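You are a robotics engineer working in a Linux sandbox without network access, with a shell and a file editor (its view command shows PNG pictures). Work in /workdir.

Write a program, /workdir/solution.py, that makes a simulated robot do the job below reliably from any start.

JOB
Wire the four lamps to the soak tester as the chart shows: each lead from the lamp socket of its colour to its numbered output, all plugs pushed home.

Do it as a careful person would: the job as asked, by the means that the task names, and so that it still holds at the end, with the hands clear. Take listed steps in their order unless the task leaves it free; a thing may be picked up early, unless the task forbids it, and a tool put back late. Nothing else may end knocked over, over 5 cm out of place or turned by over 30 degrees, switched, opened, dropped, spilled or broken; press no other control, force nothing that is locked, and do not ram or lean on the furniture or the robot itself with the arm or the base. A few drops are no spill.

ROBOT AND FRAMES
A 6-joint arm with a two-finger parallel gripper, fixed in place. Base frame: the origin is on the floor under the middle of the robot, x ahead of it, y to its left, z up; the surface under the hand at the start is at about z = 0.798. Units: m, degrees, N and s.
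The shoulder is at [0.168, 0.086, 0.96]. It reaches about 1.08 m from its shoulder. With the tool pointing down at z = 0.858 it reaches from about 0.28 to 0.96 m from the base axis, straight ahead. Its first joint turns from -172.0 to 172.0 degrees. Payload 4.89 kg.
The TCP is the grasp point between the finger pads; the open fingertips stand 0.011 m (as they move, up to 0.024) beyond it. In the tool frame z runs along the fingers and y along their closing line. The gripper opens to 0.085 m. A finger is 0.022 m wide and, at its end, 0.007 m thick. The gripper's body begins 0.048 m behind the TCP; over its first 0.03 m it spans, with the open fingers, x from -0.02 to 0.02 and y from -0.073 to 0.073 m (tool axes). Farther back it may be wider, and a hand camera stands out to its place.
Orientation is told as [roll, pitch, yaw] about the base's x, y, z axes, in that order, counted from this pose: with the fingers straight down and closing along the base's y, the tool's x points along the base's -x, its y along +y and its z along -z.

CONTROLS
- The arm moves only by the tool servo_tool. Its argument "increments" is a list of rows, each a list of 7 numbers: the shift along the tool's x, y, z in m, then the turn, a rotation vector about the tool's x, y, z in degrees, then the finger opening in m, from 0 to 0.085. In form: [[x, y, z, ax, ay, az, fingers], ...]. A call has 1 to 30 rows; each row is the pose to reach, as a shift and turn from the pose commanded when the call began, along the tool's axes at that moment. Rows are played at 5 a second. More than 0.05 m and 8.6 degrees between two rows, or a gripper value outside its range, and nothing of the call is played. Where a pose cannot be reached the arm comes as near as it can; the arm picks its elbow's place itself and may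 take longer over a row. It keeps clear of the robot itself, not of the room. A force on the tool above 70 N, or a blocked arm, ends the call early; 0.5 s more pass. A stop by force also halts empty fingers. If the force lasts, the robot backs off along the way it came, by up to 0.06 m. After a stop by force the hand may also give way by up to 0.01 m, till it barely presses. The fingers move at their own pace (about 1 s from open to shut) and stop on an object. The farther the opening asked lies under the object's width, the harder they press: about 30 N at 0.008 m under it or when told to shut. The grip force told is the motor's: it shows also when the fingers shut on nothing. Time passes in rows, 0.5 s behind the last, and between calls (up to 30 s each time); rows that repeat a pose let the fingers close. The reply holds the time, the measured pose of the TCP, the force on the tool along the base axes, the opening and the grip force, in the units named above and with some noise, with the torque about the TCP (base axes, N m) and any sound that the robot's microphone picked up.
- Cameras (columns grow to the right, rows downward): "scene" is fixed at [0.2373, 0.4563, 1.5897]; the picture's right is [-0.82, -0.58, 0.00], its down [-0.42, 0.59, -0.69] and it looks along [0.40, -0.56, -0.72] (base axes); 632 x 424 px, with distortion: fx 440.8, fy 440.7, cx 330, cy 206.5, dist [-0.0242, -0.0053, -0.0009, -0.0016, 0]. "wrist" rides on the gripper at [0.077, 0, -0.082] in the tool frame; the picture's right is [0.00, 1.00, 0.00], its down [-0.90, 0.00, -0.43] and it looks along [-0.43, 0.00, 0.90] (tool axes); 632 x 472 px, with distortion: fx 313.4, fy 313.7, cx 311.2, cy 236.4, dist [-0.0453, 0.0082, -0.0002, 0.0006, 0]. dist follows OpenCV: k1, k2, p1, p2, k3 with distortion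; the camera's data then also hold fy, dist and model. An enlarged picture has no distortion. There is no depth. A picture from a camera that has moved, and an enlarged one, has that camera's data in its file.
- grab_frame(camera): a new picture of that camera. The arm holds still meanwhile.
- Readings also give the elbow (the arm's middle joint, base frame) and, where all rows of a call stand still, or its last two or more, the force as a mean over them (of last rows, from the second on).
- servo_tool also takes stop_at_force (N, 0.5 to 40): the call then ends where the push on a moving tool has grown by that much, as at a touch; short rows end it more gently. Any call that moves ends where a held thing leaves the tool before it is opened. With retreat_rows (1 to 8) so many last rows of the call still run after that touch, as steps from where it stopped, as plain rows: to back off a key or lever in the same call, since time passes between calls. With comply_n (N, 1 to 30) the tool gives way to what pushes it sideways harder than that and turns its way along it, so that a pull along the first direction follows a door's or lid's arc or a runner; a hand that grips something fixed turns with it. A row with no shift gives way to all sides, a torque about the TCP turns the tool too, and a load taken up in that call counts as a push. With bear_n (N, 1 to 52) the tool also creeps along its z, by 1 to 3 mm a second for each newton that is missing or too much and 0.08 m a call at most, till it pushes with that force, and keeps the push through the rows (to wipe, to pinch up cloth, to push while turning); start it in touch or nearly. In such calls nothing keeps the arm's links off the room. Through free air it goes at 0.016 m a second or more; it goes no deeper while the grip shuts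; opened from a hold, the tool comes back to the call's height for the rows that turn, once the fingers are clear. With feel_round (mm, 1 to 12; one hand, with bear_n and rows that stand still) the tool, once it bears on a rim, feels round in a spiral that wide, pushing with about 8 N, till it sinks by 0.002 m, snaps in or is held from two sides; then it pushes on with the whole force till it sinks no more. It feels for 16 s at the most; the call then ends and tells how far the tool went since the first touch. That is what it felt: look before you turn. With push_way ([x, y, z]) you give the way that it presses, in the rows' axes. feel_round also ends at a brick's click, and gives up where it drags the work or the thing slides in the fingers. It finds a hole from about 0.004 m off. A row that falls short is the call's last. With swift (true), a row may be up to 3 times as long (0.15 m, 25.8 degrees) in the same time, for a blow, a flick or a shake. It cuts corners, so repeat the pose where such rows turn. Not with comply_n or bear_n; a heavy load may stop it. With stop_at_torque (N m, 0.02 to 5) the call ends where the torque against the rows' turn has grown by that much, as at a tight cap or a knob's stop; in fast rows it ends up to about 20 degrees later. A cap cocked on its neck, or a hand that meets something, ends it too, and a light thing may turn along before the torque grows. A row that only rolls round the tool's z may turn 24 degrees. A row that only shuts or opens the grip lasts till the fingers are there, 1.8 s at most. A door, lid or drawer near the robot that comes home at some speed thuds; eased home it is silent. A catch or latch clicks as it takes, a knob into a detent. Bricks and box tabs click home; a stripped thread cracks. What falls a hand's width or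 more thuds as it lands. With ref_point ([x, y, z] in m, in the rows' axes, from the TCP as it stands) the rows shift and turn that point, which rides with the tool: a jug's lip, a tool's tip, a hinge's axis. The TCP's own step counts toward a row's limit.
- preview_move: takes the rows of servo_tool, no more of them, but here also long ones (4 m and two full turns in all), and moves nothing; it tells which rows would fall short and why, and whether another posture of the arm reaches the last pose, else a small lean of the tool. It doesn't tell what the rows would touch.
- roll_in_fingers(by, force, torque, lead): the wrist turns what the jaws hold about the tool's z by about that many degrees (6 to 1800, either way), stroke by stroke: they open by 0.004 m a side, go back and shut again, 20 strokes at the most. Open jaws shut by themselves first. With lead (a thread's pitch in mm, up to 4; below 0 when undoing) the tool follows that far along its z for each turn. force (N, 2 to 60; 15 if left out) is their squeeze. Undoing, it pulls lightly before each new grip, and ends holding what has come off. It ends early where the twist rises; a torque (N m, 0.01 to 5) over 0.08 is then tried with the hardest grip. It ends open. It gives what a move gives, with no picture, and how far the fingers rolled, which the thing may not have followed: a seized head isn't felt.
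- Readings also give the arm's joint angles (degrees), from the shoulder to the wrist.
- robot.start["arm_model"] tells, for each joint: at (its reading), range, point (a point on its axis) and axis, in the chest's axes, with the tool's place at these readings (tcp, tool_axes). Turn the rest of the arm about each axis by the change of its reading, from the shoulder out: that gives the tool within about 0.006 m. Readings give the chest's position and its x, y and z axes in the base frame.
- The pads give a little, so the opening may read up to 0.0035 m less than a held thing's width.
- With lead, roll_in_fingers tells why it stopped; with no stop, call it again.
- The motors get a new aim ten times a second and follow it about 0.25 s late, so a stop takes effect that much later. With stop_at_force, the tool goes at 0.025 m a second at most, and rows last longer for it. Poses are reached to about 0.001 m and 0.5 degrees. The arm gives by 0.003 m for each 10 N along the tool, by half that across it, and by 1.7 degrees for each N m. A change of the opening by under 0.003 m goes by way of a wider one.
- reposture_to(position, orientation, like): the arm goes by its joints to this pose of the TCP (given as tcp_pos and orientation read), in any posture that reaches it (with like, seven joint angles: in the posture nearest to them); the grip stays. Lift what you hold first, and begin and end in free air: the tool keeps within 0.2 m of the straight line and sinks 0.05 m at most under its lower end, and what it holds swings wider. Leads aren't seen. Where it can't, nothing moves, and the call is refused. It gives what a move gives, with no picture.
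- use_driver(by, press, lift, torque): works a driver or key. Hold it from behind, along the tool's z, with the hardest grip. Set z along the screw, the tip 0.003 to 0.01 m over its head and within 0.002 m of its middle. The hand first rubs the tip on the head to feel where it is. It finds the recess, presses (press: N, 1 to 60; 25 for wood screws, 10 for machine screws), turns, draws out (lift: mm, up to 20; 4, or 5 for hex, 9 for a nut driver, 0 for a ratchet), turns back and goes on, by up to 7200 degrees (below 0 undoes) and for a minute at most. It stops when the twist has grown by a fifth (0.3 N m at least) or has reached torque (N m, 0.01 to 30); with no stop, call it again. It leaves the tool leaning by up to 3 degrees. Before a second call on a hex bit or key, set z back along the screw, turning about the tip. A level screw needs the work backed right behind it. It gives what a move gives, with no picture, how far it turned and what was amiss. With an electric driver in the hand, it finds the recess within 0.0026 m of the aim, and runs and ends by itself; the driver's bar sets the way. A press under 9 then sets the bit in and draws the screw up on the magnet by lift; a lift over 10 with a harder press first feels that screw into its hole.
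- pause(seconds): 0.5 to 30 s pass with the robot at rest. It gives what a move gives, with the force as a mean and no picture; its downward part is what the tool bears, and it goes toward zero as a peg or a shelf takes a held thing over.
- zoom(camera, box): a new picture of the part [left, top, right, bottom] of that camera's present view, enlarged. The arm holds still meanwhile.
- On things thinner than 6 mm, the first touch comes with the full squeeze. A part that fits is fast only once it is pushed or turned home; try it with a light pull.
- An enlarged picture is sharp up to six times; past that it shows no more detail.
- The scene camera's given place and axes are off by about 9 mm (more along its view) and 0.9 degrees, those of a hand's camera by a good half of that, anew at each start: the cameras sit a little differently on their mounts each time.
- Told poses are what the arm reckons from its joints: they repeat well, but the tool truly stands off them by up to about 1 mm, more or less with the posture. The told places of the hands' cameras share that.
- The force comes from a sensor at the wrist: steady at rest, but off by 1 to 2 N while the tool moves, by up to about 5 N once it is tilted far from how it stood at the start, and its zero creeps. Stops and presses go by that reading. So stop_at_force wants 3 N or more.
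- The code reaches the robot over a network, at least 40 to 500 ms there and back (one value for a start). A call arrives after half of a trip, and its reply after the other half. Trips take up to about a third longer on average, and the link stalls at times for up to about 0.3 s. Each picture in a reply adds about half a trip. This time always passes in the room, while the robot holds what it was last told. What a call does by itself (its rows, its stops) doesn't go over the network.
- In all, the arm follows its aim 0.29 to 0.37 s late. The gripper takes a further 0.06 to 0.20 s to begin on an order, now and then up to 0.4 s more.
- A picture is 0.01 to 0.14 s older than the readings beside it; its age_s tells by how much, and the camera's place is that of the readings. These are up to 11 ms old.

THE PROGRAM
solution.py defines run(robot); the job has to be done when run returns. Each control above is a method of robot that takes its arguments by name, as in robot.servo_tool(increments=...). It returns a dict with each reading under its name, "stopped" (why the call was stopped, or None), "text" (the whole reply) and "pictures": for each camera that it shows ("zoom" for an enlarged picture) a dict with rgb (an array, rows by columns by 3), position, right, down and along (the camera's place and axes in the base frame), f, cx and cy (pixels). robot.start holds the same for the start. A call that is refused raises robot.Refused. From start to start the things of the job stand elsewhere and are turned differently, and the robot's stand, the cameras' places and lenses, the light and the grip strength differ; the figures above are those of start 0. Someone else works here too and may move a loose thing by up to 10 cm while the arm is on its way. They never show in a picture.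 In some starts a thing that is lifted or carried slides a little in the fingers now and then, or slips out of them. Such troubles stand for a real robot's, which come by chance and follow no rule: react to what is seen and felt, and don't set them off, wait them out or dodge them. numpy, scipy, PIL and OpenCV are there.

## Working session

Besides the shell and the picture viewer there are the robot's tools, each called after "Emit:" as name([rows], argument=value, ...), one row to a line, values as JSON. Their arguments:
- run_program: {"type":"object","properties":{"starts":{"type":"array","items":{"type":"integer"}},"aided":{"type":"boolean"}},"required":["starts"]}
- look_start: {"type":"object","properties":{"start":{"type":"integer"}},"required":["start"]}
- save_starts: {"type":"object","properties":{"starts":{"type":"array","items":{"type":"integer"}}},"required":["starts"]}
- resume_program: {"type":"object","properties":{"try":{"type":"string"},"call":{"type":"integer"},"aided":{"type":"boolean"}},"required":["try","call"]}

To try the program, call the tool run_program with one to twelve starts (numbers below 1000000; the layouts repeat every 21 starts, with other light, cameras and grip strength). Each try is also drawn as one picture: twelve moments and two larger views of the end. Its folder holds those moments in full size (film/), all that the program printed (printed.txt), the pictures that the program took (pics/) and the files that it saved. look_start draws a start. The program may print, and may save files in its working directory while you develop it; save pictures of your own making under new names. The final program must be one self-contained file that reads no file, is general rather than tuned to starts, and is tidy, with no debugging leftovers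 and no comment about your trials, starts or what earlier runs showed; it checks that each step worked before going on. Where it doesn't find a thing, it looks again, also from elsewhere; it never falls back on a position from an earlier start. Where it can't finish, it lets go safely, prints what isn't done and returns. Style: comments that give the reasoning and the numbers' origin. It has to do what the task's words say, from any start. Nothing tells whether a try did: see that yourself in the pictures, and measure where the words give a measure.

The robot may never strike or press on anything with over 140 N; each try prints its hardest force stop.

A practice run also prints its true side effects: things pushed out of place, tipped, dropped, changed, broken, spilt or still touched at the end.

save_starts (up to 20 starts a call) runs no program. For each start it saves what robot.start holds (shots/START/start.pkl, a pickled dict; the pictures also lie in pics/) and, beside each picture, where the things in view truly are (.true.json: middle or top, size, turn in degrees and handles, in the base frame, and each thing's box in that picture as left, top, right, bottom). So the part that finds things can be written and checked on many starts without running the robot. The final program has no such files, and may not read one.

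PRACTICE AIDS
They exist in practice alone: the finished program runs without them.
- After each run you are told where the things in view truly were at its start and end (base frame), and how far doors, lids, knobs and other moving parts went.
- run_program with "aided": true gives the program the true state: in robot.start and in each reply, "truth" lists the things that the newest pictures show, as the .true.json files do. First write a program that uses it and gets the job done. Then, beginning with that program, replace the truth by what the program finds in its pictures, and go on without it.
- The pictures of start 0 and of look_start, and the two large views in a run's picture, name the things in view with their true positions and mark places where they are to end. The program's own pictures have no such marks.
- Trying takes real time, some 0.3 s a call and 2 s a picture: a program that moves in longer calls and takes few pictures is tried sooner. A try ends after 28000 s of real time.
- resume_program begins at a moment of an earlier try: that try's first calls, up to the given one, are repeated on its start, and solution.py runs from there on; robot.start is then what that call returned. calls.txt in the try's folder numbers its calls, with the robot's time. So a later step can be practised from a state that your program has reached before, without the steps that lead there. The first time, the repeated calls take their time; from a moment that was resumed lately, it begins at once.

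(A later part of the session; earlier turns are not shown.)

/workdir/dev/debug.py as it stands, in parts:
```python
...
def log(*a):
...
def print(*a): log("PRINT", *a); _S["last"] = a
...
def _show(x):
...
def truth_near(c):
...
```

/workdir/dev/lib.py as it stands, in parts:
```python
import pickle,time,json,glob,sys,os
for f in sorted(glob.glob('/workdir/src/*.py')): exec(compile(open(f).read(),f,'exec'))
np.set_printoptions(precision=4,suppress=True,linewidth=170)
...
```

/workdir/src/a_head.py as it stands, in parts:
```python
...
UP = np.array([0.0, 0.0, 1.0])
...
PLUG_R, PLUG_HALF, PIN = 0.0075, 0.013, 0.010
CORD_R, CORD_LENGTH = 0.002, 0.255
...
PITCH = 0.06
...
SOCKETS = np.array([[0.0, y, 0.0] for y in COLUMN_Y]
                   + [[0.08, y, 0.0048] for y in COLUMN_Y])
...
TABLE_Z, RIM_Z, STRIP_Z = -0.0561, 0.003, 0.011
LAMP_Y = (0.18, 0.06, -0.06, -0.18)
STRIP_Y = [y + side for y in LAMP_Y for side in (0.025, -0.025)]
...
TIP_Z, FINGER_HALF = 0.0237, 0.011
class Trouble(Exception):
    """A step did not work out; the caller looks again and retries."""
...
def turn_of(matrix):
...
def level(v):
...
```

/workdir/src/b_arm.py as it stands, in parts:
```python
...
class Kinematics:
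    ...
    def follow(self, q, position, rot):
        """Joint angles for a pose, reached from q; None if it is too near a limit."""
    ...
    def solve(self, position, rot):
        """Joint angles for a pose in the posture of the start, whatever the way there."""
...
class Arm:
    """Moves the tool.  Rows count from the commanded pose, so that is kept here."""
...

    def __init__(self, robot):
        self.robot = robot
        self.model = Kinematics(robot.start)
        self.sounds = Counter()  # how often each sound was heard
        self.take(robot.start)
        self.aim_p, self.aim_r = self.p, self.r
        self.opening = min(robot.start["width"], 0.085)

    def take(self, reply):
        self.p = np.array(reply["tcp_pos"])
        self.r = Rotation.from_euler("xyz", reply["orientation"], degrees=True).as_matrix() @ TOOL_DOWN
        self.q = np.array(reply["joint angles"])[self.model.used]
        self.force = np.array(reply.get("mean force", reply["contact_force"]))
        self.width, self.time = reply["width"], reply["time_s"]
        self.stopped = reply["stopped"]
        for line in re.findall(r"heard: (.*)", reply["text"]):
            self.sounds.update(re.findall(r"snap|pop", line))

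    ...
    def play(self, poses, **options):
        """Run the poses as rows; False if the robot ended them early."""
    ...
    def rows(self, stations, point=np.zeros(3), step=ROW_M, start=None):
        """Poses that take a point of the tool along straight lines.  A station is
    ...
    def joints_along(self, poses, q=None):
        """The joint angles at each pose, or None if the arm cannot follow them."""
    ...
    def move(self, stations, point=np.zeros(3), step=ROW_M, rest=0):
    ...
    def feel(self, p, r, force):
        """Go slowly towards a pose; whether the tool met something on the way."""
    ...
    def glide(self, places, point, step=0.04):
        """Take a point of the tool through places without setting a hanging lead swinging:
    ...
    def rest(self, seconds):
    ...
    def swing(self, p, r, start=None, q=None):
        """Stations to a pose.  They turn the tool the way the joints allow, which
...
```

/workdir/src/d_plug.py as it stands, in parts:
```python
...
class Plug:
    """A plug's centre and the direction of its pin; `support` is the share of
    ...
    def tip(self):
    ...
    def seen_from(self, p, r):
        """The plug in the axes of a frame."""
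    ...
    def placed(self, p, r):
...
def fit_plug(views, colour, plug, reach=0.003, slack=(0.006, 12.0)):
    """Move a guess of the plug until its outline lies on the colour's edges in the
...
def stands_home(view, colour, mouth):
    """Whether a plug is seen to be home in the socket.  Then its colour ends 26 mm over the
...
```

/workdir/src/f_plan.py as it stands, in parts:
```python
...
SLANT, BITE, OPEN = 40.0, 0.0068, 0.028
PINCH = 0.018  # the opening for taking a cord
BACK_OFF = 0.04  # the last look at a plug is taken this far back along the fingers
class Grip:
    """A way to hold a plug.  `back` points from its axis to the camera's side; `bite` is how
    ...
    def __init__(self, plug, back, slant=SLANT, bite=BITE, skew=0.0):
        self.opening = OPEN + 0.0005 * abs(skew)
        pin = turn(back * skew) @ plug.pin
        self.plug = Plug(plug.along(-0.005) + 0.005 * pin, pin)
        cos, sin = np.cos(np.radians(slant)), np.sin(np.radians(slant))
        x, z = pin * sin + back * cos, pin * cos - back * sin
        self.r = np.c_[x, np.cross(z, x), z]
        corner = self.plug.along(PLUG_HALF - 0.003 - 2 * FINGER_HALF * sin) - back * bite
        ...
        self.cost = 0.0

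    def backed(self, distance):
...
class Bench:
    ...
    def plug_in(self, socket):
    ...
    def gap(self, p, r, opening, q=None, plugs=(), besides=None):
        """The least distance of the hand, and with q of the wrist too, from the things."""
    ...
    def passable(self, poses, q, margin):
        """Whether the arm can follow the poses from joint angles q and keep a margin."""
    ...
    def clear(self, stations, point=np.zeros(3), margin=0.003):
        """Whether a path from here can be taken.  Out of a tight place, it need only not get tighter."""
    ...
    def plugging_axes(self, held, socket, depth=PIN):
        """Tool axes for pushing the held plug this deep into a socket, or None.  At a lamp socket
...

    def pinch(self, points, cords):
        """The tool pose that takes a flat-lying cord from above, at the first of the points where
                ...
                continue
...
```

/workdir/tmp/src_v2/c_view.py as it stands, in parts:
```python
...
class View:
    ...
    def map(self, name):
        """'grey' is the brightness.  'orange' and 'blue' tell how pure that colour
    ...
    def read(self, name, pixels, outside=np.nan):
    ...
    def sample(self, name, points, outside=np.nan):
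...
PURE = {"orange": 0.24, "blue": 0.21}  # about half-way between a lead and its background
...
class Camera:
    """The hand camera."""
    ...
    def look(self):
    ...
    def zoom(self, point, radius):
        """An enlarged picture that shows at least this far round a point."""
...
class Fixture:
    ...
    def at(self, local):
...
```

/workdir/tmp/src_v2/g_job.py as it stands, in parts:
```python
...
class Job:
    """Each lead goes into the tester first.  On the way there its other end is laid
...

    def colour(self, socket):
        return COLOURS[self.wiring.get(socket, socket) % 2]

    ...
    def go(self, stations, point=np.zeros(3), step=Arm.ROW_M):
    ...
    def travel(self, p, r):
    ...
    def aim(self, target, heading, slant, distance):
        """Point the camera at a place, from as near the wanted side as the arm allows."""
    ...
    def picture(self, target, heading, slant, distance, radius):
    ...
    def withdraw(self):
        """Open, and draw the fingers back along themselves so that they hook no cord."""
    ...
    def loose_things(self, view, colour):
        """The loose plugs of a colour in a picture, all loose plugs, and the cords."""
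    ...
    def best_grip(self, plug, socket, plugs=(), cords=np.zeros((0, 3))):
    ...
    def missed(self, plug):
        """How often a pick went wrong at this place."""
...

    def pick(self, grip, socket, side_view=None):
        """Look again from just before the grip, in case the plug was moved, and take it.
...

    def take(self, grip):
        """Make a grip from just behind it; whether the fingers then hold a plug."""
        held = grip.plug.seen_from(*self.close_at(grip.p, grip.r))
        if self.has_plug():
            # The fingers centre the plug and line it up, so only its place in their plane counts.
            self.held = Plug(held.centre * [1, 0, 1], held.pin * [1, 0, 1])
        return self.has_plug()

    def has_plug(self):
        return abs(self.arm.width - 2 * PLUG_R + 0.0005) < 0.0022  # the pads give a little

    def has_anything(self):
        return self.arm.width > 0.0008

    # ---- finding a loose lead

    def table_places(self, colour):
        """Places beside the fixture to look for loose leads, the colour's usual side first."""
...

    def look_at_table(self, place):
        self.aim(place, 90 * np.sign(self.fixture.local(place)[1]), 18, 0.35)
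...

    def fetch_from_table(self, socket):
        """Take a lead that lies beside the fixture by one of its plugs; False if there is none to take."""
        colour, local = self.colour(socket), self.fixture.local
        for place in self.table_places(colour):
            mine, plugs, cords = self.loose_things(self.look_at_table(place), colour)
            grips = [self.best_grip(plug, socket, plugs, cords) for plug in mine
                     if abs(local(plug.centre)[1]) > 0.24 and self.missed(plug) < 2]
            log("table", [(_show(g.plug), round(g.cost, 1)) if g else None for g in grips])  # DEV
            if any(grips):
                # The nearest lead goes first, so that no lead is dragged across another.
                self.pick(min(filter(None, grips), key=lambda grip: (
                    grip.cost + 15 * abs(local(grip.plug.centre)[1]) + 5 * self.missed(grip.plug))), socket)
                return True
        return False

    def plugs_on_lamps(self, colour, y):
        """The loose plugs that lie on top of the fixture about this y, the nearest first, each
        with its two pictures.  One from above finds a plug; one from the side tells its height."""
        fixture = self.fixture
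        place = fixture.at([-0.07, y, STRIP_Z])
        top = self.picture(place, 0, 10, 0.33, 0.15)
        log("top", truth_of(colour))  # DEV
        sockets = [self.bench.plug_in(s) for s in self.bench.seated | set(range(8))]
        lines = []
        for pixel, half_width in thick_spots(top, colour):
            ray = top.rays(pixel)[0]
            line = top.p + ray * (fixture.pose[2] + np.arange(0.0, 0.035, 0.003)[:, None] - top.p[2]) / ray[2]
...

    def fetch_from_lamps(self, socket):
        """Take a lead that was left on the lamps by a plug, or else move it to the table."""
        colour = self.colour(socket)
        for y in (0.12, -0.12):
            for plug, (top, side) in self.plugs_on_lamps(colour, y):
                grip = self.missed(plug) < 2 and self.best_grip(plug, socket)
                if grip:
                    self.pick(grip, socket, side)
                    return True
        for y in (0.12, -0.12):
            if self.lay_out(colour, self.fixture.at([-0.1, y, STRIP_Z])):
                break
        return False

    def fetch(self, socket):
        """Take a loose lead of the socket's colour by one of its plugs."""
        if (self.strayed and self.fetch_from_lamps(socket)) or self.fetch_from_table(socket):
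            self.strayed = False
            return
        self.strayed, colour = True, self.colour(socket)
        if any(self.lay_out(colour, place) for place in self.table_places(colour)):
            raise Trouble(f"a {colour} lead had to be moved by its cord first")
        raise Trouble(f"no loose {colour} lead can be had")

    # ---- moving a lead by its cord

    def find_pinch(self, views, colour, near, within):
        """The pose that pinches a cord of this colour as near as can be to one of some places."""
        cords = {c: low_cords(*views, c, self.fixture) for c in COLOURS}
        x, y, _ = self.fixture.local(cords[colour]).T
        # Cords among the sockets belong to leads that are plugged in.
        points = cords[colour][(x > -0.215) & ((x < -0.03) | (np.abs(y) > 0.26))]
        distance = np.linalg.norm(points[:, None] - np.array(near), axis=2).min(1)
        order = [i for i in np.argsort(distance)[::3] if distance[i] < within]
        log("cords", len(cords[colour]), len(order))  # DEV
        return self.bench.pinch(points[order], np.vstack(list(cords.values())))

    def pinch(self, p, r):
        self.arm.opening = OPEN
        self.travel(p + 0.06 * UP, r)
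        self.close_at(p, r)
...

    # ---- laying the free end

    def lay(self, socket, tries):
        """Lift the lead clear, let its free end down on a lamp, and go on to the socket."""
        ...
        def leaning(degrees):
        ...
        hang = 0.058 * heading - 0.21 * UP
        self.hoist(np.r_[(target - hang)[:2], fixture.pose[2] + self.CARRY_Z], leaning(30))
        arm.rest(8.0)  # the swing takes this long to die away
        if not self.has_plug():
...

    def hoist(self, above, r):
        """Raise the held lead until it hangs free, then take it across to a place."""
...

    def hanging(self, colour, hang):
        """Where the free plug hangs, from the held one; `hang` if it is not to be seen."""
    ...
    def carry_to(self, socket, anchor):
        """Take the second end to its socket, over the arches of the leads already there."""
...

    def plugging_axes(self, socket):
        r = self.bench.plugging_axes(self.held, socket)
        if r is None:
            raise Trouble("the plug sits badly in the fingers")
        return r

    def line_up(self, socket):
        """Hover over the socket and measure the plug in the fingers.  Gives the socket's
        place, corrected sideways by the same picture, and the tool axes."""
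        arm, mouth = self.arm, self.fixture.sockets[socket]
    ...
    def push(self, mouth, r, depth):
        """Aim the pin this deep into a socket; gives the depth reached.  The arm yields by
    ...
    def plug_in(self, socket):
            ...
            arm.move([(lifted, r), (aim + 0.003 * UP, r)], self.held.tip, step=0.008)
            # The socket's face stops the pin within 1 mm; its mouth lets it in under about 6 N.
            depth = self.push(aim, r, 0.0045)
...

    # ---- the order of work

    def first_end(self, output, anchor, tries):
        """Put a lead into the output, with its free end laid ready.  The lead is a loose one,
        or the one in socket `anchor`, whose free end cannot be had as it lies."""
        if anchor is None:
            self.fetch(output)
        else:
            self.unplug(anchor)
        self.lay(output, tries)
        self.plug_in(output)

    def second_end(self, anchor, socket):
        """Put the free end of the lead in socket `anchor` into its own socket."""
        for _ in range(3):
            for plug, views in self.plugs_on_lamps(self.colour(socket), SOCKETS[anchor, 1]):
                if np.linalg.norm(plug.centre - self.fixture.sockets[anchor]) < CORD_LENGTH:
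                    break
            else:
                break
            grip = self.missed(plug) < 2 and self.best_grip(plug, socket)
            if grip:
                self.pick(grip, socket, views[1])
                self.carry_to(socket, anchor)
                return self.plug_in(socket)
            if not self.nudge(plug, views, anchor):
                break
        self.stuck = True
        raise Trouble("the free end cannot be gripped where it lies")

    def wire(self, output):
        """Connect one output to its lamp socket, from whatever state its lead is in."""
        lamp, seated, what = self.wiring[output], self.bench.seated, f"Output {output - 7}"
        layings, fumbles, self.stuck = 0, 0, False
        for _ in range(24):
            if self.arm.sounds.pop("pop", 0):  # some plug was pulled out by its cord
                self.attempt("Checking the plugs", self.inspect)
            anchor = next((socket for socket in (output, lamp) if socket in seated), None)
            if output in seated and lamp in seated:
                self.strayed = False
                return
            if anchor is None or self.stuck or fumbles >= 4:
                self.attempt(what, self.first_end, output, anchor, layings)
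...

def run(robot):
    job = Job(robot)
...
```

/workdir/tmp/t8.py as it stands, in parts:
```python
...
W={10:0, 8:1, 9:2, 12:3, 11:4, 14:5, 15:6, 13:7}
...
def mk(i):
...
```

```bash
cd /workdir && cat > dev/ed.py <<'EOF'
def sub(f,a,b,n=1):
    s=open(f).read(); assert s.count(a)>=1,(f,a); assert n==0 or s.count(a)==n,(f,a,s.count(a)); open(f,'w').write(s.replace(a,b))
def cut(f,a,b,new=''):
    s=open(f).read(); i=s.index(a); j=s.index(b,i) if b else len(s); open(f,'w').write(s[:i]+new+s[j:])
A,B,C,D,E,F,G=['/workdir/src/'+n for n in ('a_head.py','b_arm.py','c_view.py','d_plug.py','e_chart.py','f_plan.py','g_job.py')]
EOF
python3 - <<'EOF'
exec(open('dev/ed.py').read())
sub(F,'''        self.opening = OPEN + 0.0005 * abs(skew)
''','''        self.seen, self.opening = plug, OPEN + 0.0005 * abs(skew)
''')
cut(F,'    def pinch(self, points, cords):',None,'''    def pinch(self, points, plugs, cords):
        """The tool pose that takes a flat-lying cord from above, at the first of the points where
        there is room, or None.  `cords` holds the points of all cords nearby, this one too."""
        for point in points:
            near = cords[np.linalg.norm(cords - point, axis=1) < 0.009]
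            middle = np.r_[near.mean(0)[:2], point[2]]
            along = level(np.linalg.svd((near - middle) * [1, 1, 0], full_matrices=False)[2][0] + 1e-9)
            across = np.cross(UP, along)
            x, y = np.abs((cords - middle) @ np.c_[along, across]).T
            if len(near) < 20 or np.any((x < FINGER_HALF + CORD_R) & (y > 0.005) & (y < PINCH / 2 + 0.009)):
                continue
            p = middle + (TIP_Z - CORD_R) * UP  # the fingertips on the surface
            for r in (np.c_[along, -across, -UP], np.c_[-along, across, -UP]):
                q = self.arm.model.solve(p, r) if self.gap(p + 0.002 * UP, r, PINCH, None, plugs) > 0.001 else None
                if q is not None and self.arm.model.follow(q, p + 0.06 * UP, r) is not None:
                    return p, r
        return None
''')

cut(G,'    def __init__(self, robot):','    def colour(','''    TIME_LIMIT = 2700  # seconds, three times what the job takes; then no new step is begun

    def __init__(self, robot):
        self.arm = Arm(robot)
        self.camera = Camera(robot, self.arm)
        self.start = robot.start
        self.mishaps = (Trouble, robot.Refused)
        self.bench = self.fixture = None
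        self.wiring = {}      # tester socket -> lamp socket
        self.held = None      # the gripped plug, in tool axes
        self.lanes = []       # y of the strips of table where a lead can be put back, the freest first
        self.strayed = False  # whether a loose lead may have been left on the lamps
        self.misses = []      # places of plugs that could not be picked up
        self.stuck = False    # whether a plugged lead's free end lies where it cannot be had

''')

cut(G,'    def pick(self, grip','    def take(self','''    def pick(self, grip, socket, views=()):
        """Look again from just before the grip, in case the plug was moved, and take it.
        On the lamps, the earlier `views` add the plug's height; there its own cord, which rises
        behind it, would seem to lie in the way, so only the table's cords are minded."""
        arm, colour = self.arm, self.colour(socket)
        self.misses.append(grip.seen.centre)
        arm.opening = grip.opening
        self.travel(*grip.backed(BACK_OFF))
        for _ in range(3):
            last, view = grip, self.camera.zoom(grip.seen.centre, 0.04)
            if views:  # of three pictures, two alone give a support under 0.6
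                plug, things = fit_plug([view, *views], colour, last.seen, reach=0.004), ()
                found = plug.support > 0.62
            else:
                mine, *things = self.loose_things(view, colour)
                plug = min(mine, key=lambda p: np.linalg.norm(p.centre - last.seen.centre), default=None)
                found = plug is not None and np.linalg.norm(plug.centre - last.seen.centre) < 0.025
            log("pick sees", _show(plug), truth_near(last.seen.centre))  # DEV
            if not found:
                raise Trouble(f"the {colour} plug is not where it was")
            grip = self.best_grip(plug, socket, *things)
            if grip is None:
                raise Trouble(f"there is no room for the fingers at the {colour} plug")
            arm.opening = grip.opening
            if np.linalg.norm(turn_of(last.r.T @ grip.r)) > 30 or arm.joints_along([grip.backed(0.0)]) is None:
                self.travel(*grip.backed(BACK_OFF))
            elif np.linalg.norm(grip.plug.centre - last.plug.centre) > 0.012:
                self.go([grip.backed(BACK_OFF)], step=0.02)
            else:
                break
        if not self.take(grip):
            raise Trouble(f"the fingers shut to {arm.width * 1000:.1f} mm, which is no plug")
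        self.misses.pop()

''')
cut(G,'    def take(self','    def has_plug(','''    def take(self, grip):
        """Make a grip from just behind it; whether the fingers then hold a plug."""
        arm = self.arm
        arm.move([grip.backed(0.02)], step=0.02, rest=1)
        sag = arm.aim_p - arm.p
        if arm.feel(grip.p + sag, grip.r, 7):
            raise Trouble("the fingers landed on something")
        held = grip.plug.seen_from(arm.p, arm.r)
        arm.grip(0.0)
        log("closed", arm.width, arm.force)  # DEV
        if self.has_plug():
            # The fingers centre the plug and line it up, so only its place in their plane counts.
            self.held = Plug(held.centre * [1, 0, 1], held.pin * [1, 0, 1])
        return self.has_plug()

''')
cut(G,'    def look_at_table(','    def plugs_on_lamps(','''    def fetch_from_table(self, socket):
        """Take a lead that lies beside the fixture by one of its plugs; False if there is none to take."""
        colour, local = self.colour(socket), self.fixture.local
        for place in self.table_places(colour):
            self.aim(place, 90 * np.sign(local(place)[1]), 18, 0.35)
            mine, plugs, cords = self.loose_things(self.camera.look(), colour)
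            grips = [self.best_grip(plug, socket, plugs, cords) for plug in mine
                     if abs(local(plug.centre)[1]) > 0.24 and self.missed(plug) < 2]
            log("table", [(_show(g.plug), round(g.cost, 1)) if g else None for g in grips])  # DEV
            if any(grips):
                # The nearest lead goes first, so that no lead is dragged across another.
                grip = min(filter(None, grips), key=lambda grip: (
                    grip.cost + 15 * abs(local(grip.seen.centre)[1]) + 5 * self.missed(grip.seen)))
                self.note_lanes(grip.seen.centre, cords)
                self.pick(grip, socket)
                return True
        return False

    def note_lanes(self, taken, cords):
        """Rank the table's lanes by how few cords cross them once the lead at `taken` is gone."""
        own, y = self.fixture.local(taken)[1], self.fixture.local(cords)[:, 1]
        y = y[np.abs(y - own) > 0.015]
        # From 7 cm beside the board, which leaves room for the hand, to the table's end.
        self.lanes = sorted(np.sign(own) * np.arange(0.32, 0.55, 0.02), key=lambda lane: np.sum(np.abs(y - lane) < 0.025))

''')
cut(G,'    def fetch_from_lamps(','    # ---- laying the free end','''    def fetch_from_lamps(self, socket):
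        """Take a lead that was left on the lamps by one of its plugs; False if there is none to take."""
        for y in (0.12, -0.12):
            for plug, views in self.plugs_on_lamps(self.colour(socket), y):
                grip = self.missed(plug) < 2 and self.best_grip(plug, socket)
                if grip:
                    self.pick(grip, socket, views)
                    return True
        return False

    def move_by_cord(self, colour, places):
        """Pinch a cord at one of the places and lay its lead out afresh; False if none is to be had."""
        arm, fixture = self.arm, self.fixture
        for place in places:
            views = [self.picture(place, heading, slant, 0.33, 0.16) for heading, slant in ((0, 8), (-90, 30), (0, 38))]
            _, plugs, cords = self.loose_things(views[0], colour)
            # Only a cord that lies flat shows at the same place from all sides.  Those among
            # the sockets belong to leads that are plugged in.
            x, y, _ = fixture.local(cords).T
            flat = np.min([view.sample(colour, cords, 0.0) for view in views], axis=0) > PURE[colour]
            points = cords[flat & ((x < -0.05) | (np.abs(y) > 0.255))][::5]
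            pose = self.bench.pinch(points[np.argsort(np.linalg.norm(points - place, axis=1))], plugs, cords)
            log("cords", len(cords), len(points), pose and fixture.local(pose[0]))  # DEV
            if pose is None:
                continue
            if abs(fixture.local(place)[1]) > 0.255:
                self.note_lanes(pose[0], cords)
            (p, r), arm.opening = pose, PINCH
            self.travel(p + 0.06 * UP, r)
            arm.move([(p + 0.03 * UP, r)], rest=1)
            if arm.feel(p - 0.003 * UP, r, 4) and arm.p[2] > p[2] + 0.003:
                raise Trouble("the fingers landed on something")
            arm.move([(arm.p + 0.0005 * UP, r)])
            arm.grip(0.0)
            log("pinched", arm.width, arm.p - p, arm.force)  # DEV
            if not self.has_anything():
                raise Trouble("the fingers missed the cord")
            self.held = Plug([0, 0, TIP_Z], [1, 0, 0])
            self.lay_out()
            return True
        return False

    def fetch(self, socket):
        """Take a loose lead of the socket's colour by one of its plugs.  Where no plug has room
        round it, a lead is first moved by its cord."""
        colour = self.colour(socket)
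        if self.strayed:  # it must not stay on the lamps, to be taken for another lead's free end
            if self.fetch_from_lamps(socket):
                return
            self.move_by_cord(colour, [self.fixture.at([-0.11, y, STRIP_Z]) for y in (0.12, -0.12)])
        if not (self.fetch_from_table(socket)
                or self.move_by_cord(colour, self.table_places(colour)) and self.fetch_from_table(socket)):
            self.strayed = True  # so the next try searches the lamps too
            raise Trouble(f"no loose {colour} lead can be had")

''')
sub(G,'''        self.hoist(np.r_[(target - hang)[:2], fixture.pose[2] + self.CARRY_Z], leaning(30))
''','''        if not self.hoist(np.r_[(target - hang)[:2], fixture.pose[2] + self.CARRY_Z], leaning(30)):
            raise Trouble("no clear way to lift the lead")
''')
cut(G,'    def hoist(self','    def hanging(','''    def hoist(self, above, r, then=()):
        """Raise the held lead until it hangs free, and take it across to a place from which the
        stations `then` can be followed.  False if there is no such way."""
        arm, fixture, centre = self.arm, self.fixture, self.held.centre
        start, end = (arm.aim_p + 0.03 * UP, arm.aim_r), (above - r @ centre, r)
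        q, q_end = arm.joints_along([start]), arm.model.solve(*end)
        if q is None or q_end is None or not self.bench.passable(arm.rows(then, start=end), q_end, 0.001):
            return False
        y, z = fixture.local(arm.aim_p)[1], fixture.local(above)[2]
        for x in (-0.09, -0.04, 0.02, 0.08):
            for inward in (0.0, 0.5, 1.0):  # it must hang before it comes to the board's edge
                top = fixture.at([x, y - inward * (y - np.clip(y, -0.29, 0.29)), z])
                rising = arm.swing(top - r @ centre, r, start, q[0])
                if rising and self.bench.clear([start, *rising, end]):
                    arm.move([(*start, 0.015), *rising], step=0.03)
                    arm.glide([above], centre)
                    return True
        return False

''')
cut(G,'    def plugging_axes(self, socket):','    def line_up(','''    def plugging_axes(self, socket):
        """Tool axes that get the held plug home, or else far enough in to stand for a fresh grip."""
        for depth in (PIN, 0.006):
            r = self.bench.plugging_axes(self.held, socket, depth)
            if r is not None:
                return r
        raise Trouble("the plug sits badly in the fingers")

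''')
cut(G,'''            # The socket's face stops the pin''','    # ---- the order of work','''            # The socket's face stops the pin within 1 mm and its rim within 2.  Its mouth lets
            # the pin in under about 6 N, and the plug snaps home under about 12 N.
            if all(self.push(aim, r, depth) > least for depth, least in ((0.0045, 0.001), (0.007, 0.0022), (0.0155, 0.005))):
                break
        else:
            raise Trouble("the pin does not find the socket")
        if arm.sounds["snap"] == snaps:
            self.push(aim, r, 0.02)
        self.bench.seated.add(socket)
        depth = self.let_go(aim, r)
        if depth < PIN - 0.0012 or arm.sounds["snap"] == snaps:  # the fingertips may have been in the way
            self.attempt("Pressing a plug home", self.press_home, socket)
        if arm.sounds["snap"] == snaps:
            self.unplug(socket)
            raise Trouble("the plug does not snap home")

    def let_go(self, mouth, r):
        """Ease off, so that the opening hand does not spring, and leave the plug; gives its depth."""
        depth = self.push(mouth, r, mouth[2] - self.held.placed(self.arm.p, self.arm.r).tip[2] + 0.001)
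        self.withdraw()
        return depth

    def hold(self, socket, higher=0.0):
        """Take hold of the plug that stands in a socket."""
        arm, plug = self.arm, Plug(self.bench.plug_in(socket).along(-higher), -UP)
        for slant in (SLANT, 35, 30):
            r = self.bench.plugging_axes(Grip(plug, self.fixture.x, slant).held, socket)
            if r is not None:
                break
        else:
            raise Trouble("there is no room to take hold of the plug")
        grip = Grip(plug, -level(r[:, 2]), slant)
        arm.opening = grip.opening
        self.travel(*grip.backed(BACK_OFF))
        if not self.take(grip):
            if arm.width < PLUG_R:
                self.bench.seated.discard(socket)
            raise Trouble("the fingers found no plug in the socket")

    def press_home(self, socket):
        """Push a plug that stands in its socket to the end, with a grip 4 mm higher than usual."""
        self.hold(socket, 0.004)
        mouth, r = self.fixture.sockets[socket], self.arm.aim_r
        self.push(mouth, r, 0.018)  # 26 N if it is home already
        self.let_go(mouth, r)

    def unplug(self, socket):
        """Take hold of a seated plug and pull it out."""
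        arm = self.arm
        self.hold(socket)
        pops = arm.sounds["pop"]
        arm.play(arm.rows([(arm.aim_p + 0.025 * UP, arm.aim_r)], step=0.005))
        popped, arm.sounds["pop"] = arm.sounds["pop"] > pops, pops  # this pop is meant
        if not popped and not self.has_plug():
            self.held = None
            raise Trouble("the fingers slipped off the plug")
        self.bench.seated.discard(socket)

    # ---- mishaps

    def lying(self, place, heading):
        """The usual grip on a plug that lies flat, 1 mm over a place in the fixture's frame."""
        return Grip(Plug(self.fixture.at(place) + (PLUG_R + 0.001) * UP, self.fixture.heading(heading)), UP)

    def lay_out(self):
        """Lift the held lead clear and draw it out along a free lane of the table, to be gripped afresh."""
        arm, fixture = self.arm, self.fixture
        for lane in self.lanes:
            for heading in (0, 35, -35):
                grip = self.lying([0.13, lane, TABLE_Z], heading)
                # The free end touches down at about x = -0.14; from then on it is only ever pulled.
                down = [(grip.p - back * fixture.x + up * UP, grip.r) for back, up in ((0.2, 0.25), (0.07, 0.17), (0, 0.025))]
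                if self.hoist(fixture.at([-0.07, lane, self.CARRY_Z]), grip.r, down):
                    arm.rest(4.0)
                    self.go(down, step=0.02)
                    arm.feel(grip.p, grip.r, 4)
                    self.strayed = not self.has_anything()
                    return self.withdraw()
        self.set_down(fixture.local(arm.aim_p)[1])

    def set_down(self, y):
        """Lower the held plug onto the lamp nearest to this y, to be gripped afresh."""
        arm = self.arm
        place = [-0.095, min(STRIP_Y, key=lambda strip: abs(strip - y)), STRIP_Z]
        risen = (arm.aim_p + max(0.03, 0.1 - self.fixture.local(arm.aim_p)[2]) * UP, arm.aim_r)
        grips = [self.lying(place, heading) for heading in range(0, 360, 30)]
        for grip in sorted(grips, key=lambda grip: np.linalg.norm(turn_of(arm.aim_r.T @ grip.r))):
            stations = [risen, (grip.p + 0.07 * UP, grip.r), (grip.p + 0.025 * UP, grip.r)]
            if self.bench.clear(stations):
                arm.move(stations, step=0.025, rest=1)
                arm.feel(grip.p, grip.r, 4)
                break
        self.withdraw()

    def attempt(self, what, step, *arguments, put_down=None):
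        """Run a step.  After a mishap in it, tell so, `put_down` what the fingers still hold,
        and draw back for the next try."""
        try:
            step(*arguments)
            return True
        except self.mishaps as trouble:
            print(f"{what}: {trouble}.")
        self.arm.rest(0.5)
        holding = self.held is not None and self.has_anything()
        for tidy in filter(None, [holding and put_down, self.bench and self.withdraw]):
            try:
                tidy()
                break
            except self.mishaps as trouble:
                print(f"Letting go: {trouble}.")
        return False

''')
cut(G,'    def first_end(self','def run(robot)','''    def first_end(self, output, anchor, tries):
        """Put a lead into the output, with its free end laid ready.  The lead is a loose one,
        or the one in socket `anchor`, whose free end cannot be had as it lies."""
        if anchor is None:
            self.fetch(output)
        else:
            self.unplug(anchor)
        self.strayed = True  # until it is in the socket or back on the table
        self.lay(output, tries)
        self.plug_in(output)
        self.strayed = False

    def second_end(self, anchor, socket):
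        """Put the free end of the lead in socket `anchor` into its own socket."""
        found = (found for found in self.plugs_on_lamps(self.colour(socket), SOCKETS[anchor, 1])
                 if np.linalg.norm(found[0].centre - self.fixture.sockets[anchor]) < CORD_LENGTH)
        plug, views = next(found, (None, None))
        # A plug that lies among the sockets may have its cord round another.
        grip = plug and self.fixture.local(plug.centre)[0] < -0.035 and self.missed(plug) < 2 and self.best_grip(plug, socket)
        if not grip:
            self.stuck = True
            raise Trouble("the free end cannot be gripped where it lies")
        self.pick(grip, socket, views)
        self.carry_to(socket, anchor)
        self.plug_in(socket)

    def wire(self, output):
        """Connect one output to its lamp socket, from whatever state its lead is in."""
        lamp, seated, what = self.wiring[output], self.bench.seated, f"Output {output - 7}"
        layings, fumbles, self.stuck = 0, 0, False
        while self.arm.time < self.TIME_LIMIT:
            if self.arm.sounds.pop("pop", 0):  # some plug was pulled out by its cord
                self.attempt("Checking the plugs", self.inspect)
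            anchor = next((socket for socket in (output, lamp) if socket in seated), None)
            if output in seated and lamp in seated:
                return
            if anchor is not None and not self.stuck and fumbles < 3:
                self.attempt(what, self.second_end, anchor, output + lamp - anchor,
                             put_down=functools.partial(self.set_down, SOCKETS[anchor, 1]))
                fumbles += 1
            elif layings < len(self.LANDINGS):
                self.attempt(what, self.first_end, output, anchor, layings, put_down=self.lay_out)
                layings, fumbles, self.stuck = layings + 1, 0, False
            else:
                return

    def inspect(self):
        """Look whether all plugs are still home.  One that is seen so from no side is pressed again."""
        doubtful = set(self.bench.seated)
        for heading, slant in ((0, 45), (-30, 40), (30, 40), (0, 28), (-60, 45), (60, 45)):
            for y in LAMP_Y:
                near = {socket for socket in doubtful if abs(SOCKETS[socket, 1] - y) < PITCH}
                if near:
                    view = self.picture(self.fixture.at([0.04, y, 0.025]), heading, slant, 0.27, 0.065)
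                    doubtful -= {s for s in near if stands_home(view, self.colour(s), self.fixture.sockets[s])}
                    log("inspect", heading, slant, y, near & doubtful)  # DEV
        for socket in doubtful:
            self.attempt("A plug that is not seen to be home", self.press_home, socket)

    def unwired(self):
        return [output for output, lamp in self.wiring.items() if not {output, lamp} <= self.bench.seated]

    def work(self):
        if not any(self.attempt("Finding the fixture and the chart", self.survey, aside) for aside in (0, 15, -15, 0)):
            return
        for _ in range(3):
            # From the last output to the first, so that the hand has the free ones to lean over.
            for output in sorted(self.unwired(), reverse=True):
                self.wire(output)
            checked = self.attempt("Checking the plugs", self.inspect) and not self.arm.sounds.pop("pop", 0)
            if checked and not self.unwired() or self.arm.time > self.TIME_LIMIT:
                break
        self.attempt("Leaving", self.aim, self.fixture.at([0.04, 0, 0]), 0, 30, 0.42)


''')
EOF
cat > dev/conf.py <<'EOF'


TRACE_IN = ["wire", "pick", "take", "lay", "plug_in", "unplug", "set_down", "press_home", "move_by_cord", "lay_out", "inspect", "fetch_from_lamps"]
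TRACE_OUT = ["hanging"]
Job.TIME_LIMIT = 1800
EOF
dev/build.sh clean && python3 dev/lint.py
```

```text
1730 solution.py
long 1332 122
long 1535 125
long 1604 126
long 1665 126
```

```bash
cd /workdir && python3 - <<'EOF'
exec(open('dev/ed.py').read())
sub(G,'''        self.plug_in(output)
        self.strayed = False
''','''        self.plug_in(output)
        self.strayed = output not in self.bench.seated
''')
EOF
cat > tmp/t11.py <<'EOF'
exec(open("tmp/t8.py").read().rsplit("if __na"+"me__",1)[0])
Arm.feel=lambda s,p,r,f: not s.play(s.rows([(p,r)]))
Job.has_anything=lambda s:True
for i in map(int,sys.argv[1:]):
    j,pl=mk(i); fx=j.fixture; t=time.time(); bad=Counter(); n=0
    def tr(name,f,*a):
        try: f(*a); return True
        except Trouble as e: bad[f'{name} {e}']+=1; return False
    sd=j.set_down
    def nosd(y): bad['layout fell back']+=1
    tr('s',j.aim,fx.at([.04,0,0]),0,12,.42)
    for h,s,d in ((-90, 12, 0.42), (-75, 45, 0.19), (0, 45, 0.36)): tr('cal',j.aim,fx.at([.06,0,0]),h,s,d)
    tr('chart',j.aim,fx.at([0.21, -0.04, 0.03]),0,38,.46)
    rng=np.random.default_rng(i); lanes=[]
    for out in range(15,7,-1):
        j.bench.seated={s for o in range(out+1,16) for s in (o,W[o])}
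        col=j.colour(out); sg=1 if col=='orange' else -1
        for place in j.table_places(col)[:2]: tr(f'table{fx.local(place)[1]:.2f}',j.aim,place,90*np.sign(fx.local(place)[1]),18,.35)
        for near in (1,0):
            y=sg*rng.uniform(.28,.49); x=rng.uniform(-.22,-.05) if near else rng.uniform(.08,.24)
            p=Plug(fx.at([x,y,TABLE_Z+PLUG_R]),fx.heading(180*near+rng.uniform(-15,15))); nm=f'o{out}({x:.2f},{y:.2f})'
            tr(f'table',j.aim,j.table_places(col)[0],90*sg,18,.35)
            g=j.best_grip(p,out)
            if g is None: bad[nm+' nogrip']+=1; continue
            j.arm.opening=g.opening
            if not tr(nm+' travel',j.travel,*g.backed(BACK_OFF)): continue
            if not tr(nm+' in',j.arm.move,[(g.p,g.r)]): continue
            j.held=g.held; j.arm.opening=0
            if tr(nm+' lay',j.lay,out,0) and near:
                j.set_down=nosd; j.lanes=list(sg*np.arange(.32,.55,.02)); tr(nm+' layout',j.lay_out); j.set_down=sd
        j.bench.seated.add(out); ly=min(LAMP_Y,key=lambda y:abs(y-SOCKETS[out,1]))
        for dy,hd in ((-.025,130),(.02,175)):
            c=fx.at([-.10,ly+dy,STRIP_Z+PLUG_R]); nm=f'o{out} {dy} {hd}'
            tr(nm+' top',j.picture,fx.at([-.07,SOCKETS[out,1],STRIP_Z]),0,10,.33,.15)
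            tr(nm+' side',j.picture,c,-110,45,.21,.07)
            g=j.best_grip(Plug(c,fx.heading(hd)),W[out])
            if g is None: bad[nm+' nogrip']+=1; continue
            j.arm.opening=g.opening
            if not tr(nm+' travel',j.travel,*g.backed(BACK_OFF)): continue
            if not tr(nm+' in',j.arm.move,[(g.p,g.r)]): continue
            j.held=g.held; j.arm.opening=0; n+=1
            if tr(nm+' carry',j.carry_to,W[out],out):
                tr(nm+' lineup',j.arm.move,[(fx.sockets[W[out]]-.01*UP,j.plugging_axes(W[out]))],j.held.tip)
            j.withdraw=lambda:None; j.set_down(SOCKETS[out,1]); del j.withdraw
            if fx.local(j.arm.aim_p)[0]>-.05: bad[nm+' setdown']+=1
            j.withdraw()
    print(i,n,round(time.time()-t),dict(bad),flush=True)
EOF
(timeout 570 python3 tmp/t11.py 10 13 0 3 14 5 > tmp/o0.txt 2>&1 & timeout 570 python3 tmp/t11.py 16 9 17 6 4 1 > tmp/o1.txt 2>&1; wait); cat tmp/o0.txt tmp/o1.txt
```

```text
10 16 14 {'o15(-0.18,0.48) lay MOCK unreachable': 1, 'layout fell back': 1, 'o11(0.13,0.41) travel no clear way to the next place': 1, 'o9(-0.18,0.31) lay no clear way to lift the lead': 1, 'o9(0.21,0.42) lay no clear way to lift the lead': 1, 'o8(-0.19,-0.35) lay no clear way to lift the lead': 1, 'o8(0.17,-0.37) lay no clear way to lift the lead': 1}
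13 16 14 {'layout fell back': 1, 'o15(0.09,0.33) in MOCK unreachable': 1}
0 16 12 {'o15(0.21,0.28) nogrip': 1, 'o11(0.19,0.49) travel no clear way to the next place': 1, 'o10(0.16,0.43) travel no clear way to the next place': 1, 'o9(0.17,0.36) travel no clear way to the next place': 1}
3 16 21 {'layout fell back': 2, 'o11(0.08,0.44) travel no clear way to the next place': 1}
14 16 14 {'layout fell back': 1}
5 16 17 {'layout fell back': 1, 'o15(0.09,0.34) travel no clear way to the next place': 1, 'o14(0.18,-0.49) nogrip': 1, 'o10(0.11,0.37) travel no clear way to the next place': 1, 'o9(0.15,0.43) travel no clear way to the next place': 1}
16 16 53 {'layout fell back': 5, 'o11(0.19,0.37) travel no clear way to the next place': 1, 'o10(0.10,0.45) travel no clear way to the next place': 1, 'o8(0.23,-0.28) travel no clear way to the next place': 1}
9 16 37 {'layout fell back': 3, 'o15(0.19,0.44) travel no clear way to the next place': 1, 'o9(0.14,0.33) travel no clear way to the next place': 1}
17 16 15 {'layout fell back': 1, 'o11(0.14,0.32) travel no clear way to the next place': 1, 'o10(0.19,0.33) travel no clear way to the next place': 1}
6 16 15 {'layout fell back': 1, 'o15(0.24,0.36) travel no clear way to the next place': 1, 'o9(0.13,0.36) travel no clear way to the next place': 1}
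4 16 19 {'layout fell back': 2, 'o10(0.12,0.40) travel no clear way to the next place': 1}
1 16 15 {'layout fell back': 1, 'o11(0.11,0.34) travel no clear way to the next place': 1, 'o10(0.18,0.44) travel no clear way to the next place': 1, 'o9(0.18,0.29) nogrip': 1}
```

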